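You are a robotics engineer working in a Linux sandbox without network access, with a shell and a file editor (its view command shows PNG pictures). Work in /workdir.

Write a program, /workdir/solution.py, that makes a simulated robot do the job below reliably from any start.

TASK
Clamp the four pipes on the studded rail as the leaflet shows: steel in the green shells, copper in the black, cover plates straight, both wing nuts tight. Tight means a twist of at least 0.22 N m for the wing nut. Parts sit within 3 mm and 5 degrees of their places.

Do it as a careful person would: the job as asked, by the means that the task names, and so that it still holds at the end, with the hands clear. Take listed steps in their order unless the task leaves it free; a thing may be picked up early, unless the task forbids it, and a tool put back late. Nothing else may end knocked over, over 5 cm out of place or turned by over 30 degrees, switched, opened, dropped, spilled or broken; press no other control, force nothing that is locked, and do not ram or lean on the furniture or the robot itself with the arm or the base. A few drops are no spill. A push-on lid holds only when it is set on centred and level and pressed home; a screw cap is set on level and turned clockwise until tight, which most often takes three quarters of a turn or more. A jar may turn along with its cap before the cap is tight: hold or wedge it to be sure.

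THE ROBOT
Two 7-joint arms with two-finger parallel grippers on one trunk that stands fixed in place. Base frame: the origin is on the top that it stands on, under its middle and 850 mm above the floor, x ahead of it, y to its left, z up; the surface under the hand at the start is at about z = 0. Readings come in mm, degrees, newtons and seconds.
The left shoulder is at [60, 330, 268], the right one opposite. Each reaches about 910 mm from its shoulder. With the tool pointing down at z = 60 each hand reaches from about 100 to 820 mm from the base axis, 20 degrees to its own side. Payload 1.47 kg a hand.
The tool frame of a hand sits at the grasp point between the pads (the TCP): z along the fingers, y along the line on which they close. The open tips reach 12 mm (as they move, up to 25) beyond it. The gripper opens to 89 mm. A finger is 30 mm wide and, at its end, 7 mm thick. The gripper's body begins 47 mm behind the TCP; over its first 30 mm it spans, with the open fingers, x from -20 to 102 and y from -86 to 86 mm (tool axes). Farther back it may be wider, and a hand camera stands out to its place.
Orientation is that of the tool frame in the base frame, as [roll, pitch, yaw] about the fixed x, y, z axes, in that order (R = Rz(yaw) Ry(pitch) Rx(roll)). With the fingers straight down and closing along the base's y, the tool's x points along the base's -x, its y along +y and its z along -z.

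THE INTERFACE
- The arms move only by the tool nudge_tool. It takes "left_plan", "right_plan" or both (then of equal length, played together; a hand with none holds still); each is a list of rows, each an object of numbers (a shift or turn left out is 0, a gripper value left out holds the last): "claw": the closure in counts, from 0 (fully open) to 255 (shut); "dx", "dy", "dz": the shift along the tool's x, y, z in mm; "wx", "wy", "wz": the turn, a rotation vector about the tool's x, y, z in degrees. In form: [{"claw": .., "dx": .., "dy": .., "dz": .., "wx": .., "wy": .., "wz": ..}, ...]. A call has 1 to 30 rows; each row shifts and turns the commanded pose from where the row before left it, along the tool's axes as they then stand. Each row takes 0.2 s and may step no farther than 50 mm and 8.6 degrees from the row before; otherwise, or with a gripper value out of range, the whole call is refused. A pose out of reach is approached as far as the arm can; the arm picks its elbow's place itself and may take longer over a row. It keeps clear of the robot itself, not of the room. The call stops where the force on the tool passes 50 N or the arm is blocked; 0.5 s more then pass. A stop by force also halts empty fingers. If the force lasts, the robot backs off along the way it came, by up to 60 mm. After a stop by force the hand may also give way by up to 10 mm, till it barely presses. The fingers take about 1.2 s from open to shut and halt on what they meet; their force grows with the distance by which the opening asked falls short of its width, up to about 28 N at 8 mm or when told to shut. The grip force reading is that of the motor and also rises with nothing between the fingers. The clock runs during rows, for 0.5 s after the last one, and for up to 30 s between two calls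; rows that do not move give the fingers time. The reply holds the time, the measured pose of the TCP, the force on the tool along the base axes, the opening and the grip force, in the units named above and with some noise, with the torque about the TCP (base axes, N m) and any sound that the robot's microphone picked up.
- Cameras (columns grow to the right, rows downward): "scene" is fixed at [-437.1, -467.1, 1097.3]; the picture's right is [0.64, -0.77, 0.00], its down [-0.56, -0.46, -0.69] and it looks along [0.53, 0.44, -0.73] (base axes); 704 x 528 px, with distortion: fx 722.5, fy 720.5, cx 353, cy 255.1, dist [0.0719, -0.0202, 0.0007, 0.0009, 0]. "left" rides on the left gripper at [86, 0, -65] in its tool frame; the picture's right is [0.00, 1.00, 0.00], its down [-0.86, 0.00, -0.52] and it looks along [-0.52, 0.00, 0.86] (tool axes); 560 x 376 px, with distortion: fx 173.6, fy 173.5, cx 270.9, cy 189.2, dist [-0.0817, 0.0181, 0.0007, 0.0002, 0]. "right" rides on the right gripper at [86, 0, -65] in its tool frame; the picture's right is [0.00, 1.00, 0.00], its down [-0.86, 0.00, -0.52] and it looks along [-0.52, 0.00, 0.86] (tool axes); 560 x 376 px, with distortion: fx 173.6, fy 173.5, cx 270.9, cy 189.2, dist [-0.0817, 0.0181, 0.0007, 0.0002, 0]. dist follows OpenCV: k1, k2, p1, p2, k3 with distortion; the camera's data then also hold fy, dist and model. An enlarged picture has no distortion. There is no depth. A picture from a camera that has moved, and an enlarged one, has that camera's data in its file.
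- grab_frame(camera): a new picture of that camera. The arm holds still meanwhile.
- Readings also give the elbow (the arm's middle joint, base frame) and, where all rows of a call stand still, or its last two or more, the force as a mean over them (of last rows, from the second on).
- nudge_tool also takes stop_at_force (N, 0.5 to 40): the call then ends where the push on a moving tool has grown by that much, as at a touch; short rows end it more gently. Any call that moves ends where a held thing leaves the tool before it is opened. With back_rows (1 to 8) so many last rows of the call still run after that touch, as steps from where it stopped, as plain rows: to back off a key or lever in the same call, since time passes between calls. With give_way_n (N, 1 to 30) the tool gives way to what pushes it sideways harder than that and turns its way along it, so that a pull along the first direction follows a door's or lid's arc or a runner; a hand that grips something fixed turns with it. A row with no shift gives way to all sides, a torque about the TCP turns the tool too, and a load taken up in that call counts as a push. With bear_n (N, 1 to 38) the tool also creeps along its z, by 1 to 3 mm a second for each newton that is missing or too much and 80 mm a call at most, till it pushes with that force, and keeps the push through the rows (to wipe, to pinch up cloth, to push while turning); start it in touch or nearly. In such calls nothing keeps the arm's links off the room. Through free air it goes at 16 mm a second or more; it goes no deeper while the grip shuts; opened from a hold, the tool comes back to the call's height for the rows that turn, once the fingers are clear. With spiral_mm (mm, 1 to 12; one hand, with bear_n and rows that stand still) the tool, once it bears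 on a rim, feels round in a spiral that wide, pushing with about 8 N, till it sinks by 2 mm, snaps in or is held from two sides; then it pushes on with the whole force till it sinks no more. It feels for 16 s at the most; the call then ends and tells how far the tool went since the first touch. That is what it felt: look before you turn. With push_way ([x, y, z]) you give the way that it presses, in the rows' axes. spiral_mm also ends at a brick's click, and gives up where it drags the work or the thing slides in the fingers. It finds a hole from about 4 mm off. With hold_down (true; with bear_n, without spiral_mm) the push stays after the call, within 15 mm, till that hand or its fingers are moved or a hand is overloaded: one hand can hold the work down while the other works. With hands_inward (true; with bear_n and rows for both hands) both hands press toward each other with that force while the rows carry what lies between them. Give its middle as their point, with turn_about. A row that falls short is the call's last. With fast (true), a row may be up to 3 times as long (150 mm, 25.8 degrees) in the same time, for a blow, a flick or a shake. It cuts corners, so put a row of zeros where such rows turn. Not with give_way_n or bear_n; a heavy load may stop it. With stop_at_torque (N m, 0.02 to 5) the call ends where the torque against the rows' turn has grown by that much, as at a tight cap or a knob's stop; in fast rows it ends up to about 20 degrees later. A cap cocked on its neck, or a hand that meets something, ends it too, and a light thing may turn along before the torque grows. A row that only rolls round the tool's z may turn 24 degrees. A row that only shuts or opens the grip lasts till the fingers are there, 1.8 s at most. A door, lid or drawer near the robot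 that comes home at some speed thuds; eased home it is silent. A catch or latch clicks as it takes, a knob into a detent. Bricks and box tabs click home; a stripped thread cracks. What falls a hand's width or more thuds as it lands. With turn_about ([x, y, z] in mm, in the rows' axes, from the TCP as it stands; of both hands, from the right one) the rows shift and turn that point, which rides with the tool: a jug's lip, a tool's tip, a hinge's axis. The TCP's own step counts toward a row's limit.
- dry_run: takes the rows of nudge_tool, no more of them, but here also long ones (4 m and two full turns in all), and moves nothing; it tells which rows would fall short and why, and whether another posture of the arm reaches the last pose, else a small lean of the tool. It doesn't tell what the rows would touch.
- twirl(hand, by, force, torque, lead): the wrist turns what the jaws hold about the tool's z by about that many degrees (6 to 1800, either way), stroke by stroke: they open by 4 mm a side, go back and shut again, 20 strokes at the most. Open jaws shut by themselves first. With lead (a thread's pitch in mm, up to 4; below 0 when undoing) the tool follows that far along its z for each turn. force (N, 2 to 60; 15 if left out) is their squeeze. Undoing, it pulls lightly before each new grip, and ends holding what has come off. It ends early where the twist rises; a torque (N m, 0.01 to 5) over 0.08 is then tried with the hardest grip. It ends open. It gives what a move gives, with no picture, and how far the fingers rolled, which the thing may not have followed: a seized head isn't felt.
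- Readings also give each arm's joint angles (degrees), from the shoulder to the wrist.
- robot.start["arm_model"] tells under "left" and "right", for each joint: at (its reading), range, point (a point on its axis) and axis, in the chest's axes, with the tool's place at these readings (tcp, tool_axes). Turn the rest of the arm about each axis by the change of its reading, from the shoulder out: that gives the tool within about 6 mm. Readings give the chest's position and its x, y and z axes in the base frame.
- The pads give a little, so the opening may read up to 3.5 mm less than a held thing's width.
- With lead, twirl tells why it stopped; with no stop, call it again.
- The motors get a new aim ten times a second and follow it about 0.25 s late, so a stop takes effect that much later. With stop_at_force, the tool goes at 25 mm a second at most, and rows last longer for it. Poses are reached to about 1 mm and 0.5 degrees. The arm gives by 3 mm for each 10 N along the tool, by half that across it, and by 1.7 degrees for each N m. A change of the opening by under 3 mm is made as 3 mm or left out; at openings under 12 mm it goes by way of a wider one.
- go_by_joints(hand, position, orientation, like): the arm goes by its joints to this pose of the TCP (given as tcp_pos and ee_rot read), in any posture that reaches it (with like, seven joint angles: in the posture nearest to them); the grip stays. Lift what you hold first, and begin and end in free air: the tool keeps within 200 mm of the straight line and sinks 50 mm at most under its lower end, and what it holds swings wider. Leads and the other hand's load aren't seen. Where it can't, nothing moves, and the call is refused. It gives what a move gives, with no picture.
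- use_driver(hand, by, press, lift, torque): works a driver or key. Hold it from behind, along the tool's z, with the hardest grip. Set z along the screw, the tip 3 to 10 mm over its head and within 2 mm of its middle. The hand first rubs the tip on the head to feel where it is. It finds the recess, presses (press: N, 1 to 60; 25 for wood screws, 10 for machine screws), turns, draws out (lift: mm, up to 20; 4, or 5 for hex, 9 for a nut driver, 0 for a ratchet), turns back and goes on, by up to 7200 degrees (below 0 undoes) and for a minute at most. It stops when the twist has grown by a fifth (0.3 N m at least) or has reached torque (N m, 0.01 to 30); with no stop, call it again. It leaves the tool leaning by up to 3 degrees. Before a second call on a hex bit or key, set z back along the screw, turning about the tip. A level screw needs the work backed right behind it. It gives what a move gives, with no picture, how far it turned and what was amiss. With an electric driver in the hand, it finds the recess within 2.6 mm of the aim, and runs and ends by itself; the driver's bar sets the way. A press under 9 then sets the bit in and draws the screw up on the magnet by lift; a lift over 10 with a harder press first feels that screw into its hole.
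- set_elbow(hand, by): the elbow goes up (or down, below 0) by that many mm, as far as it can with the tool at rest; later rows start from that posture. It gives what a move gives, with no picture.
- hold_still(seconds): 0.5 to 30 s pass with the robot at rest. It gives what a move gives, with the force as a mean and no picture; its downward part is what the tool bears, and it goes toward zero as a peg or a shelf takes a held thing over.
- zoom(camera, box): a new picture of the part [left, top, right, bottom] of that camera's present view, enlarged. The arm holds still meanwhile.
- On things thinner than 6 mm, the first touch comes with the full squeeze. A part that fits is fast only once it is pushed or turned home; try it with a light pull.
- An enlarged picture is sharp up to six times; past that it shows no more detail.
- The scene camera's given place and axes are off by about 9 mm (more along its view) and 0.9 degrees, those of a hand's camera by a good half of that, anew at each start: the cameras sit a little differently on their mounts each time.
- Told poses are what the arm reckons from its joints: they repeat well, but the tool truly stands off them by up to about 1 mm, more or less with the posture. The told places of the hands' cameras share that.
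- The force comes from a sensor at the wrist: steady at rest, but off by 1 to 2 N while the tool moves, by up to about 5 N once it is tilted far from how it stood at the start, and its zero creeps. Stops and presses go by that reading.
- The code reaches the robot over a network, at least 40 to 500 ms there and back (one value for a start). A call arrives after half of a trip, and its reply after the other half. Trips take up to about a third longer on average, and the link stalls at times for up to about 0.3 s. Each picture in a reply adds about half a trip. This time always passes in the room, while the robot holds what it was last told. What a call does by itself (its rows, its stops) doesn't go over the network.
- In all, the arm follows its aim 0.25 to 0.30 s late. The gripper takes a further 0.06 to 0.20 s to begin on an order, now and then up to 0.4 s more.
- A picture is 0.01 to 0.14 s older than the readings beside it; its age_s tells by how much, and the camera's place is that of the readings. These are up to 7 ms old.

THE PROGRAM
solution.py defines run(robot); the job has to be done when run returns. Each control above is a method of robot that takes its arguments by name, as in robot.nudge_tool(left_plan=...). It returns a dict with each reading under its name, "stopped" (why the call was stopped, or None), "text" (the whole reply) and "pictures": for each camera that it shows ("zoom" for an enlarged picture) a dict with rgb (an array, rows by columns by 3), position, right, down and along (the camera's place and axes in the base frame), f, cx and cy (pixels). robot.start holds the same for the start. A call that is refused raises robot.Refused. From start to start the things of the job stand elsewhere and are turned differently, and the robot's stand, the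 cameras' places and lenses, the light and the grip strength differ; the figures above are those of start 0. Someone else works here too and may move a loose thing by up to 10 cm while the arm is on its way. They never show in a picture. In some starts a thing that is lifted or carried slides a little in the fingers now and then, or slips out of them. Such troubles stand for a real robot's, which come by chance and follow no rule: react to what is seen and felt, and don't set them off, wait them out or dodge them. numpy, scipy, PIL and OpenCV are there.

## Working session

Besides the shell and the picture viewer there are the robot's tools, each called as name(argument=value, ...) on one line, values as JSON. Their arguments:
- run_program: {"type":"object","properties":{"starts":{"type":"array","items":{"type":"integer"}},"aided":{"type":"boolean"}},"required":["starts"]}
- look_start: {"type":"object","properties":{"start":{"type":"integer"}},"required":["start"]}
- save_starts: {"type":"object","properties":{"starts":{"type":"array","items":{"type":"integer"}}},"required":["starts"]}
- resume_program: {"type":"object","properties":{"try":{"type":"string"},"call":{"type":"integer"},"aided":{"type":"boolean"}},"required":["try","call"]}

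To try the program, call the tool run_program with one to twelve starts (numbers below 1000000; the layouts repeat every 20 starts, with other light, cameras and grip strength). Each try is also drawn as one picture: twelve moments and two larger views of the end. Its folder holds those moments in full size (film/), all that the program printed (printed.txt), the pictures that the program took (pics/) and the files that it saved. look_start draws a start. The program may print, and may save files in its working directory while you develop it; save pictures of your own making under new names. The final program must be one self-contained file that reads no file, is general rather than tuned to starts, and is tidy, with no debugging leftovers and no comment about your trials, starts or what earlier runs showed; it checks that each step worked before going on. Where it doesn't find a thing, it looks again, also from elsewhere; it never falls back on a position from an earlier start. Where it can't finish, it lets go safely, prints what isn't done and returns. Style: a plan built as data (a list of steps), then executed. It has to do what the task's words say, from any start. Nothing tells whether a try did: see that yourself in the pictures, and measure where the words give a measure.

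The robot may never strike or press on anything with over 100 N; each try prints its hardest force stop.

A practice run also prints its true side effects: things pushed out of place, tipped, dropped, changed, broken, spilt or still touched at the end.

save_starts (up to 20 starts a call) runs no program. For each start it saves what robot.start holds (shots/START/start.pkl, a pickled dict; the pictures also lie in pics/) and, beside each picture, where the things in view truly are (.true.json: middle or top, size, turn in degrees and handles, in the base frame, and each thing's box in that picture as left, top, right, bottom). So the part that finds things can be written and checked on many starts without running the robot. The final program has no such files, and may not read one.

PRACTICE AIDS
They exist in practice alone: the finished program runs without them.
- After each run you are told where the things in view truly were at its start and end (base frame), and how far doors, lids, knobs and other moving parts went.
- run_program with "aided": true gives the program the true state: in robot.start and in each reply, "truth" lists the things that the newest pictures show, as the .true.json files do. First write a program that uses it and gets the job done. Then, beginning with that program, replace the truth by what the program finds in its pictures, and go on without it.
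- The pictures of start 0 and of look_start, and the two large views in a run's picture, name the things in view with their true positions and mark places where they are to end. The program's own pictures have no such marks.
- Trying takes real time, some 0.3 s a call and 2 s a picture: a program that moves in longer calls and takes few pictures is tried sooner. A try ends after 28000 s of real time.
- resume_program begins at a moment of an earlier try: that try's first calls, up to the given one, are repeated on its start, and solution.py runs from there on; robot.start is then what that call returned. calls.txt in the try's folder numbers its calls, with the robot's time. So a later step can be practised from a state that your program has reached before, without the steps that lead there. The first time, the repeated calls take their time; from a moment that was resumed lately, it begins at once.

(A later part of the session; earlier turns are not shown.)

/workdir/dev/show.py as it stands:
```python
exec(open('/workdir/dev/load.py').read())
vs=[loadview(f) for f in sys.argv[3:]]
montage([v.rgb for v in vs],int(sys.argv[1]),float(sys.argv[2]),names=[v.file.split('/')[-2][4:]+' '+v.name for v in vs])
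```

run_program(starts=[21,22,23,26,27,29,30,31,35,37], aided=true)

```text
start 21: the program ran to its end; ended at 82 s after 63 calls; force stops 0; side effects: none; picture: runs/008_start21/film.png
truly, at the start (base frame, mm): green clamp shell middle [117.0, 170.0, 18.0], turned -42.0 degrees; green clamp shell middle [190.0, -100.0, 21.0], turned -90.0 degrees; green clamp shell middle [190.0, -170.0, 21.0], turned -90.0 degrees; green clamp shell middle [190.0, -240.0, 21.0], turned -90.0 degrees; steel pipe middle [290.0, 395.0, 32.0], turned 0.0 degrees; steel pipe middle [290.0, 451.0, 32.0], turned 0.0 degrees; black clamp shell middle [291.0, -30.0, 19.0], turned -90.0 degrees; black clamp shell middle [312.0, -95.0, 19.0], turned -17.0 degrees; black clamp shell middle [291.0, -170.0, 19.0], turned -90.0 degrees; black clamp shell middle [291.0, -240.0, 19.0], turned -90.0 degrees; copper pipe middle [290.0, 504.0, 29.0], turned 0.0 degrees; copper pipe middle [290.0, 554.0, 29.0], turned 0.0 degrees; cover plate middle [390.0, -115.0, 24.0], turned -90.0 degrees; cover plate middle [390.0, -180.0, 24.0], turned -90.0 degrees; wing nut middle [485.0, -136.0, 20.0], turned 23.0 degrees; wing nut middle [368.0, -286.0, 9.0], turned -138.0 degrees
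truly, at the end (base frame, mm): green clamp shell middle [117.0, 170.0, 18.0], turned -42.0 degrees; green clamp shell middle [190.0, -100.0, 21.0], turned -90.0 degrees; green clamp shell middle [190.0, -170.0, 21.0], turned -90.0 degrees; green clamp shell middle [190.0, -240.0, 21.0], turned -90.0 degrees; steel pipe middle [290.0, 395.0, 32.0], turned 0.0 degrees; steel pipe middle [290.0, 451.0, 32.0], turned 0.0 degrees; black clamp shell middle [291.0, -30.0, 19.0], turned -90.0 degrees; black clamp shell middle [312.0, -95.0, 19.0], turned -17.0 degrees; black clamp shell middle [291.0, -170.0, 19.0], turned -90.0 degrees; black clamp shell middle [291.0, -240.0, 19.0], turned -90.0 degrees; copper pipe middle [290.0, 504.0, 29.0], turned 0.0 degrees; copper pipe middle [290.0, 554.0, 29.0], turned 0.0 degrees; cover plate middle [390.0, -115.0, 24.0], turned -90.0 degrees; cover plate middle [390.0, -180.0, 24.0], turned -90.0 degrees; wing nut middle [485.0, -136.0, 20.0], turned 23.0 degrees; wing nut middle [368.0, -286.0, 9.0], turned -138.0 degrees
time 81.4 wall 124.88053798675537 63 29

start 22: the program ran to its end; ended at 91 s after 63 calls; force stops 0; side effects: none; picture: runs/008_start22/film.png
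truly, at the start (base frame, mm): green clamp shell middle [109.0, 222.0, 17.0], turned -91.0 degrees; green clamp shell middle [244.0, 90.0, 21.0], turned -63.0 degrees; green clamp shell middle [190.0, -70.0, 21.0], turned -90.0 degrees; green clamp shell middle [190.0, -140.0, 21.0], turned -90.0 degrees; steel pipe middle [290.0, 495.0, 32.0], turned 0.0 degrees; steel pipe middle [290.0, 551.0, 32.0], turned 0.0 degrees; black clamp shell middle [114.0, 64.0, 15.0], turned -92.0 degrees; black clamp shell middle [143.0, 120.0, 19.0], turned -93.0 degrees; black clamp shell middle [291.0, -70.0, 19.0], turned -90.0 degrees; black clamp shell middle [291.0, -140.0, 19.0], turned -90.0 degrees; copper pipe middle [290.0, 604.0, 29.0], turned 0.0 degrees; copper pipe middle [290.0, 654.0, 29.0], turned 0.0 degrees; cover plate middle [390.0, -15.0, 24.0], turned -90.0 degrees; cover plate middle [390.0, -80.0, 24.0], turned -90.0 degrees; wing nut middle [465.0, -185.0, 10.0], turned 100.0 degrees; wing nut middle [488.0, -51.0, 20.0], turned 3.0 degrees
truly, at the end (base frame, mm): green clamp shell middle [109.0, 222.0, 17.0], turned -91.0 degrees; green clamp shell middle [244.0, 90.0, 21.0], turned -63.0 degrees; green clamp shell middle [190.0, -70.0, 21.0], turned -90.0 degrees; green clamp shell middle [190.0, -140.0, 21.0], turned -90.0 degrees; steel pipe middle [290.0, 495.0, 32.0], turned 0.0 degrees; steel pipe middle [290.0, 551.0, 32.0], turned 0.0 degrees; black clamp shell middle [114.0, 64.0, 15.0], turned -92.0 degrees; black clamp shell middle [143.0, 120.0, 19.0], turned -93.0 degrees; black clamp shell middle [291.0, -70.0, 19.0], turned -90.0 degrees; black clamp shell middle [291.0, -140.0, 19.0], turned -90.0 degrees; copper pipe middle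 [290.0, 604.0, 29.0], turned 0.0 degrees; copper pipe middle [290.0, 654.0, 29.0], turned 0.0 degrees; cover plate middle [390.0, -15.0, 24.0], turned -90.0 degrees; cover plate middle [390.0, -80.0, 24.0], turned -90.0 degrees; wing nut middle [465.0, -185.0, 10.0], turned 100.0 degrees; wing nut middle [488.0, -51.0, 20.0], turned 3.0 degrees
time 90.6 wall 144.54842281341553 63 29

start 23: the program ran to its end; ended at 77 s after 64 calls; force stops 0; side effects: none; picture: runs/008_start23/film.png
truly, at the start (base frame, mm): green clamp shell middle [121.0, 176.0, 19.0], turned -118.0 degrees; green clamp shell middle [121.0, -103.0, 19.0], turned 110.0 degrees; green clamp shell middle [190.0, -170.0, 21.0], turned -90.0 degrees; green clamp shell middle [190.0, -240.0, 21.0], turned -90.0 degrees; steel pipe middle [290.0, 395.0, 32.0], turned 0.0 degrees; steel pipe middle [290.0, 451.0, 32.0], turned 0.0 degrees; black clamp shell middle [291.0, -30.0, 19.0], turned -90.0 degrees; black clamp shell middle [486.0, -118.0, 19.0], turned -13.0 degrees; black clamp shell middle [291.0, -170.0, 19.0], turned -90.0 degrees; black clamp shell middle [291.0, -240.0, 19.0], turned -90.0 degrees; copper pipe middle [290.0, 504.0, 29.0], turned 0.0 degrees; copper pipe middle [290.0, 554.0, 29.0], turned 0.0 degrees; cover plate middle [390.0, -115.0, 24.0], turned -90.0 degrees; cover plate middle [390.0, -180.0, 24.0], turned -90.0 degrees; wing nut middle [404.0, -288.0, 9.0], turned 146.0 degrees; wing nut middle [496.0, -265.0, 20.0], turned 60.0 degrees
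truly, at the end (base frame, mm): green clamp shell middle [121.0, 176.0, 19.0], turned -118.0 degrees; green clamp shell middle [121.0, -103.0, 19.0], turned 110.0 degrees; green clamp shell middle [190.0, -170.0, 21.0], turned -90.0 degrees; green clamp shell middle [190.0, -240.0, 21.0], turned -90.0 degrees; steel pipe middle [290.0, 395.0, 32.0], turned 0.0 degrees; steel pipe middle [290.0, 451.0, 32.0], turned 0.0 degrees; black clamp shell middle [291.0, -30.0, 19.0], turned -90.0 degrees; black clamp shell middle [486.0, -118.0, 19.0], turned -13.0 degrees; black clamp shell middle [291.0, -170.0, 19.0], turned -90.0 degrees; black clamp shell middle [291.0, -240.0, 19.0], turned -90.0 degrees; copper pipe middle [290.0, 504.0, 29.0], turned 0.0 degrees; copper pipe middle [290.0, 554.0, 29.0], turned 0.0 degrees; cover plate middle [390.0, -115.0, 24.0], turned -90.0 degrees; cover plate middle [390.0, -180.0, 24.0], turned -90.0 degrees; wing nut middle [404.0, -288.0, 9.0], turned 146.0 degrees; wing nut middle [496.0, -265.0, 20.0], turned 60.0 degrees
time 76.5 wall 138.73172211647034 64 29

start 26: the program ran to its end; ended at 84 s after 62 calls; force stops 0; side effects: none; picture: runs/008_start26/film.png
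truly, at the start (base frame, mm): green clamp shell middle [170.0, 237.0, 19.0], turned 108.0 degrees; green clamp shell middle [258.0, 2.0, 21.0], turned 173.0 degrees; green clamp shell middle [240.0, -120.0, 21.0], turned -90.0 degrees; green clamp shell middle [240.0, -190.0, 21.0], turned -90.0 degrees; steel pipe middle [340.0, 445.0, 32.0], turned 0.0 degrees; steel pipe middle [340.0, 501.0, 32.0], turned 0.0 degrees; black clamp shell middle [341.0, 20.0, 19.0], turned -90.0 degrees; black clamp shell middle [423.0, -233.0, 17.0], turned -55.0 degrees; black clamp shell middle [341.0, -120.0, 19.0], turned -90.0 degrees; black clamp shell middle [341.0, -190.0, 19.0], turned -90.0 degrees; copper pipe middle [340.0, 554.0, 29.0], turned 0.0 degrees; copper pipe middle [340.0, 604.0, 29.0], turned 0.0 degrees; cover plate middle [440.0, -65.0, 24.0], turned -90.0 degrees; cover plate middle [440.0, -130.0, 24.0], turned -90.0 degrees; wing nut middle [541.0, -216.0, 20.0], turned -61.0 degrees; wing nut middle [552.0, -156.0, 20.0], turned 152.0 degrees
truly, at the end (base frame, mm): green clamp shell middle [170.0, 237.0, 19.0], turned 108.0 degrees; green clamp shell middle [258.0, 2.0, 21.0], turned 173.0 degrees; green clamp shell middle [240.0, -120.0, 21.0], turned -90.0 degrees; green clamp shell middle [240.0, -190.0, 21.0], turned -90.0 degrees; steel pipe middle [340.0, 445.0, 32.0], turned 0.0 degrees; steel pipe middle [340.0, 501.0, 32.0], turned 0.0 degrees; black clamp shell middle [341.0, 20.0, 19.0], turned -90.0 degrees; black clamp shell middle [423.0, -233.0, 17.0], turned -55.0 degrees; black clamp shell middle [341.0, -120.0, 19.0], turned -90.0 degrees; black clamp shell middle [341.0, -190.0, 19.0], turned -90.0 degrees; copper pipe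 middle [340.0, 554.0, 29.0], turned 0.0 degrees; copper pipe middle [340.0, 604.0, 29.0], turned 0.0 degrees; cover plate middle [440.0, -65.0, 24.0], turned -90.0 degrees; cover plate middle [440.0, -130.0, 24.0], turned -90.0 degrees; wing nut middle [541.0, -216.0, 20.0], turned -61.0 degrees; wing nut middle [552.0, -156.0, 20.0], turned 152.0 degrees
time 83.2 wall 150.18467903137207 62 29

start 27: the program ran to its end; ended at 84 s after 67 calls; force stops 0; side effects: none; picture: runs/008_start27/film.png
truly, at the start (base frame, mm): green clamp shell middle [169.0, -104.0, 18.0], turned -47.0 degrees; green clamp shell middle [240.0, -200.0, 21.0], turned -90.0 degrees; green clamp shell middle [240.0, -270.0, 21.0], turned -90.0 degrees; green clamp shell middle [240.0, -340.0, 21.0], turned -90.0 degrees; steel pipe middle [340.0, 295.0, 32.0], turned 0.0 degrees; steel pipe middle [340.0, 351.0, 32.0], turned 0.0 degrees; black clamp shell middle [546.0, -245.0, 19.0], turned 18.0 degrees; black clamp shell middle [171.0, 40.0, 17.0], turned -77.0 degrees; black clamp shell middle [341.0, -270.0, 19.0], turned -90.0 degrees; black clamp shell middle [341.0, -340.0, 19.0], turned -90.0 degrees; copper pipe middle [340.0, 404.0, 29.0], turned 0.0 degrees; copper pipe middle [340.0, 454.0, 29.0], turned 0.0 degrees; cover plate middle [440.0, -215.0, 24.0], turned -90.0 degrees; cover plate middle [440.0, -280.0, 24.0], turned -90.0 degrees; wing nut middle [318.0, -214.0, 20.0], turned 49.0 degrees; wing nut middle [504.0, -176.0, 20.0], turned 178.0 degrees
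truly, at the end (base frame, mm): green clamp shell middle [169.0, -104.0, 18.0], turned -47.0 degrees; green clamp shell middle [240.0, -200.0, 21.0], turned -90.0 degrees; green clamp shell middle [240.0, -270.0, 21.0], turned -90.0 degrees; green clamp shell middle [240.0, -340.0, 21.0], turned -90.0 degrees; steel pipe middle [340.0, 295.0, 32.0], turned 0.0 degrees; steel pipe middle [340.0, 351.0, 32.0], turned 0.0 degrees; black clamp shell middle [546.0, -245.0, 19.0], turned 18.0 degrees; black clamp shell middle [171.0, 40.0, 17.0], turned -77.0 degrees; black clamp shell middle [341.0, -270.0, 19.0], turned -90.0 degrees; black clamp shell middle [341.0, -340.0, 19.0], turned -90.0 degrees; copper pipe middle [340.0, 404.0, 29.0], turned 0.0 degrees; copper pipe middle [340.0, 454.0, 29.0], turned 0.0 degrees; cover plate middle [440.0, -215.0, 24.0], turned -90.0 degrees; cover plate middle [440.0, -280.0, 24.0], turned -90.0 degrees; wing nut middle [318.0, -214.0, 20.0], turned 49.0 degrees; studded rail middle [285.0, 50.0, 104.0], turned -90.0 degrees
time 83.6 wall 141.1315941810608 67 29

start 29: the program ran to its end; ended at 92 s after 64 calls; force stops 0; side effects: none; picture: runs/008_start29/film.png
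truly, at the start (base frame, mm): green clamp shell middle [167.0, 2.0, 15.0], turned 0.0 degrees; green clamp shell middle [201.0, -125.0, 21.0], turned -70.0 degrees; green clamp shell middle [240.0, -220.0, 21.0], turned -90.0 degrees; green clamp shell middle [240.0, -290.0, 21.0], turned -90.0 degrees; steel pipe middle [340.0, 345.0, 32.0], turned 0.0 degrees; steel pipe middle [340.0, 401.0, 32.0], turned 0.0 degrees; black clamp shell middle [319.0, -63.0, 19.0], turned -36.0 degrees; black clamp shell middle [522.0, -139.0, 19.0], turned 58.0 degrees; black clamp shell middle [341.0, -220.0, 19.0], turned -90.0 degrees; black clamp shell middle [341.0, -290.0, 19.0], turned -90.0 degrees; copper pipe middle [340.0, 454.0, 29.0], turned 0.0 degrees; copper pipe middle [340.0, 504.0, 29.0], turned 0.0 degrees; cover plate middle [440.0, -165.0, 24.0], turned -90.0 degrees; cover plate middle [440.0, -230.0, 24.0], turned -90.0 degrees; wing nut middle [318.0, -145.0, 20.0], turned 18.0 degrees; wing nut middle [565.0, -233.0, 20.0], turned 88.0 degrees
truly, at the end (base frame, mm): green clamp shell middle [167.0, 2.0, 15.0], turned 0.0 degrees; green clamp shell middle [201.0, -125.0, 21.0], turned -70.0 degrees; green clamp shell middle [240.0, -220.0, 21.0], turned -90.0 degrees; green clamp shell middle [240.0, -290.0, 21.0], turned -90.0 degrees; steel pipe middle [340.0, 345.0, 32.0], turned 0.0 degrees; steel pipe middle [340.0, 401.0, 32.0], turned 0.0 degrees; black clamp shell middle [319.0, -63.0, 19.0], turned -36.0 degrees; black clamp shell middle [522.0, -139.0, 19.0], turned 58.0 degrees; black clamp shell middle [341.0, -220.0, 19.0], turned -90.0 degrees; black clamp shell middle [341.0, -290.0, 19.0], turned -90.0 degrees; copper pipe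 middle [340.0, 454.0, 29.0], turned 0.0 degrees; copper pipe middle [340.0, 504.0, 29.0], turned 0.0 degrees; cover plate middle [440.0, -165.0, 24.0], turned -90.0 degrees; cover plate middle [440.0, -230.0, 24.0], turned -90.0 degrees; wing nut middle [318.0, -145.0, 20.0], turned 18.0 degrees; wing nut middle [565.0, -233.0, 20.0], turned 88.0 degrees
time 90.9 wall 156.16765928268433 64 29

start 30: the program ran to its end; ended at 77 s after 63 calls; force stops 0; side effects: none; picture: runs/008_start30/film.png
truly, at the start (base frame, mm): green clamp shell middle [228.0, -66.0, 21.0], turned -14.0 degrees; green clamp shell middle [183.0, 40.0, 21.0], turned 30.0 degrees; green clamp shell middle [240.0, -170.0, 21.0], turned -90.0 degrees; green clamp shell middle [240.0, -240.0, 21.0], turned -90.0 degrees; steel pipe middle [340.0, 395.0, 32.0], turned 0.0 degrees; steel pipe middle [340.0, 451.0, 32.0], turned 0.0 degrees; black clamp shell middle [157.0, 182.0, 7.0], turned -177.0 degrees; black clamp shell middle [406.0, -256.0, 19.0], turned 180.0 degrees; black clamp shell middle [341.0, -170.0, 19.0], turned -90.0 degrees; black clamp shell middle [341.0, -240.0, 19.0], turned -90.0 degrees; copper pipe middle [340.0, 504.0, 29.0], turned 0.0 degrees; copper pipe middle [340.0, 554.0, 29.0], turned 0.0 degrees; cover plate middle [440.0, -115.0, 24.0], turned -90.0 degrees; cover plate middle [440.0, -180.0, 24.0], turned -90.0 degrees; wing nut middle [262.0, -289.0, 8.0], turned 47.0 degrees; wing nut middle [545.0, -204.0, 20.0], turned 143.0 degrees
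truly, at the end (base frame, mm): green clamp shell middle [228.0, -66.0, 21.0], turned -14.0 degrees; green clamp shell middle [183.0, 40.0, 21.0], turned 30.0 degrees; green clamp shell middle [240.0, -170.0, 21.0], turned -90.0 degrees; green clamp shell middle [240.0, -240.0, 21.0], turned -90.0 degrees; steel pipe middle [340.0, 395.0, 32.0], turned 0.0 degrees; steel pipe middle [340.0, 451.0, 32.0], turned 0.0 degrees; black clamp shell middle [157.0, 182.0, 7.0], turned -177.0 degrees; black clamp shell middle [406.0, -256.0, 19.0], turned 180.0 degrees; black clamp shell middle [341.0, -170.0, 19.0], turned -90.0 degrees; black clamp shell middle [341.0, -240.0, 19.0], turned -90.0 degrees; copper pipe middle [340.0, 504.0, 29.0], turned 0.0 degrees; copper pipe middle [340.0, 554.0, 29.0], turned 0.0 degrees; cover plate middle [440.0, -115.0, 24.0], turned -90.0 degrees; cover plate middle [440.0, -180.0, 24.0], turned -90.0 degrees; wing nut middle [262.0, -289.0, 8.0], turned 47.0 degrees; wing nut middle [545.0, -204.0, 20.0], turned 143.0 degrees
time 77.2 wall 126.12734889984131 63 29

start 31: the program ran to its end; ended at 89 s after 62 calls; force stops 0; side effects: none; picture: runs/008_start31/film.png
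truly, at the start (base frame, mm): green clamp shell middle [146.0, -23.0, 21.0], turned 143.0 degrees; green clamp shell middle [135.0, 77.0, 21.0], turned 8.0 degrees; green clamp shell middle [190.0, -170.0, 21.0], turned -90.0 degrees; green clamp shell middle [190.0, -240.0, 21.0], turned -90.0 degrees; steel pipe middle [290.0, 395.0, 32.0], turned 0.0 degrees; steel pipe middle [290.0, 451.0, 32.0], turned 0.0 degrees; black clamp shell middle [291.0, -30.0, 19.0], turned -90.0 degrees; black clamp shell middle [383.0, -270.0, 19.0], turned 16.0 degrees; black clamp shell middle [291.0, -170.0, 19.0], turned -90.0 degrees; black clamp shell middle [291.0, -240.0, 19.0], turned -90.0 degrees; copper pipe middle [290.0, 504.0, 29.0], turned 0.0 degrees; copper pipe middle [290.0, 554.0, 29.0], turned 0.0 degrees; cover plate middle [390.0, -115.0, 24.0], turned -90.0 degrees; cover plate middle [390.0, -180.0, 24.0], turned -90.0 degrees; wing nut middle [480.0, -134.0, 20.0], turned -141.0 degrees; wing nut middle [115.0, -151.0, 8.0], turned -55.0 degrees
truly, at the end (base frame, mm): green clamp shell middle [146.0, -23.0, 21.0], turned 143.0 degrees; green clamp shell middle [135.0, 77.0, 21.0], turned 8.0 degrees; green clamp shell middle [190.0, -170.0, 21.0], turned -90.0 degrees; green clamp shell middle [190.0, -240.0, 21.0], turned -90.0 degrees; steel pipe middle [290.0, 395.0, 32.0], turned 0.0 degrees; steel pipe middle [290.0, 451.0, 32.0], turned 0.0 degrees; black clamp shell middle [291.0, -30.0, 19.0], turned -90.0 degrees; black clamp shell middle [383.0, -270.0, 19.0], turned 16.0 degrees; black clamp shell middle [291.0, -170.0, 19.0], turned -90.0 degrees; black clamp shell middle [291.0, -240.0, 19.0], turned -90.0 degrees; copper pipe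 middle [290.0, 504.0, 29.0], turned 0.0 degrees; copper pipe middle [290.0, 554.0, 29.0], turned 0.0 degrees; cover plate middle [390.0, -115.0, 24.0], turned -90.0 degrees; cover plate middle [390.0, -180.0, 24.0], turned -90.0 degrees; wing nut middle [480.0, -134.0, 20.0], turned -141.0 degrees; wing nut middle [115.0, -151.0, 8.0], turned -55.0 degrees
time 88.6 wall 144.68078303337097 62 29

start 35: the program ran to its end; ended at 69 s after 63 calls; force stops 0; side effects: none; picture: runs/008_start35/film.png
truly, at the start (base frame, mm): green clamp shell middle [530.0, -190.0, 21.0], turned -155.0 degrees; green clamp shell middle [240.0, -150.0, 21.0], turned -90.0 degrees; green clamp shell middle [240.0, -220.0, 21.0], turned -90.0 degrees; green clamp shell middle [240.0, -290.0, 21.0], turned -90.0 degrees; steel pipe middle [340.0, 345.0, 32.0], turned 0.0 degrees; steel pipe middle [340.0, 401.0, 32.0], turned 0.0 degrees; black clamp shell middle [174.0, 5.0, 18.0], turned -111.0 degrees; black clamp shell middle [306.0, -49.0, 19.0], turned 110.0 degrees; black clamp shell middle [341.0, -220.0, 19.0], turned -90.0 degrees; black clamp shell middle [341.0, -290.0, 19.0], turned -90.0 degrees; copper pipe middle [340.0, 454.0, 29.0], turned 0.0 degrees; copper pipe middle [340.0, 504.0, 29.0], turned 0.0 degrees; cover plate middle [440.0, -165.0, 24.0], turned -90.0 degrees; cover plate middle [440.0, -230.0, 24.0], turned -90.0 degrees; wing nut middle [483.0, -336.0, 10.0], turned -92.0 degrees; wing nut middle [526.0, -277.0, 20.0], turned 148.0 degrees
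truly, at the end (base frame, mm): green clamp shell middle [530.0, -190.0, 21.0], turned -155.0 degrees; green clamp shell middle [240.0, -150.0, 21.0], turned -90.0 degrees; green clamp shell middle [240.0, -220.0, 21.0], turned -90.0 degrees; green clamp shell middle [240.0, -290.0, 21.0], turned -90.0 degrees; steel pipe middle [340.0, 345.0, 32.0], turned 0.0 degrees; steel pipe middle [340.0, 401.0, 32.0], turned 0.0 degrees; black clamp shell middle [174.0, 5.0, 18.0], turned -111.0 degrees; black clamp shell middle [306.0, -49.0, 19.0], turned 110.0 degrees; black clamp shell middle [341.0, -220.0, 19.0], turned -90.0 degrees; black clamp shell middle [341.0, -290.0, 19.0], turned -90.0 degrees; copper pipe middle [340.0, 454.0, 29.0], turned 0.0 degrees; copper pipe middle [340.0, 504.0, 29.0], turned 0.0 degrees; cover plate middle [440.0, -165.0, 24.0], turned -90.0 degrees; cover plate middle [440.0, -230.0, 24.0], turned -90.0 degrees; wing nut middle [483.0, -336.0, 10.0], turned -92.0 degrees; wing nut middle [526.0, -277.0, 20.0], turned 148.0 degrees
time 68.6 wall 129.44346523284912 63 29

start 37: the program ran to its end; ended at 74 s after 62 calls; force stops 0; side effects: none; picture: runs/008_start37/film.png
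truly, at the start (base frame, mm): green clamp shell middle [227.0, 7.0, 21.0], turned 76.0 degrees; green clamp shell middle [163.0, 77.0, 18.0], turned -88.0 degrees; green clamp shell middle [240.0, -170.0, 21.0], turned -90.0 degrees; green clamp shell middle [240.0, -240.0, 21.0], turned -90.0 degrees; steel pipe middle [340.0, 395.0, 32.0], turned 0.0 degrees; steel pipe middle [340.0, 451.0, 32.0], turned 0.0 degrees; black clamp shell middle [549.0, -265.0, 19.0], turned 103.0 degrees; black clamp shell middle [344.0, -48.0, 19.0], turned -102.0 degrees; black clamp shell middle [341.0, -170.0, 19.0], turned -90.0 degrees; black clamp shell middle [341.0, -240.0, 19.0], turned -90.0 degrees; copper pipe middle [340.0, 504.0, 29.0], turned 0.0 degrees; copper pipe middle [340.0, 554.0, 29.0], turned 0.0 degrees; cover plate middle [440.0, -115.0, 24.0], turned -90.0 degrees; cover plate middle [440.0, -180.0, 24.0], turned -90.0 degrees; wing nut middle [374.0, -284.0, 9.0], turned -174.0 degrees; wing nut middle [335.0, -5.0, 20.0], turned 179.0 degrees
truly, at the end (base frame, mm): green clamp shell middle [227.0, 7.0, 21.0], turned 76.0 degrees; green clamp shell middle [163.0, 77.0, 18.0], turned -88.0 degrees; green clamp shell middle [240.0, -170.0, 21.0], turned -90.0 degrees; green clamp shell middle [240.0, -240.0, 21.0], turned -90.0 degrees; steel pipe middle [340.0, 395.0, 32.0], turned 0.0 degrees; steel pipe middle [340.0, 451.0, 32.0], turned 0.0 degrees; black clamp shell middle [549.0, -265.0, 19.0], turned 103.0 degrees; black clamp shell middle [344.0, -48.0, 19.0], turned -102.0 degrees; black clamp shell middle [341.0, -170.0, 19.0], turned -90.0 degrees; black clamp shell middle [341.0, -240.0, 19.0], turned -90.0 degrees; copper pipe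 middle [340.0, 504.0, 29.0], turned 0.0 degrees; copper pipe middle [340.0, 554.0, 29.0], turned 0.0 degrees; cover plate middle [440.0, -115.0, 24.0], turned -90.0 degrees; cover plate middle [440.0, -180.0, 24.0], turned -90.0 degrees; wing nut middle [374.0, -284.0, 9.0], turned -174.0 degrees; wing nut middle [335.0, -5.0, 20.0], turned 179.0 degrees
time 74.2 wall 143.26694512367249 62 29
```

```bash
cd /workdir; python3 dev/show.py 3 1 runs/008_start22/v005* runs/008_start26/v011* runs/008_start30/v010* runs/008_start22/v002* runs/008_start26/v003* runs/008_start30/v004*
```

```text
(no output)
```

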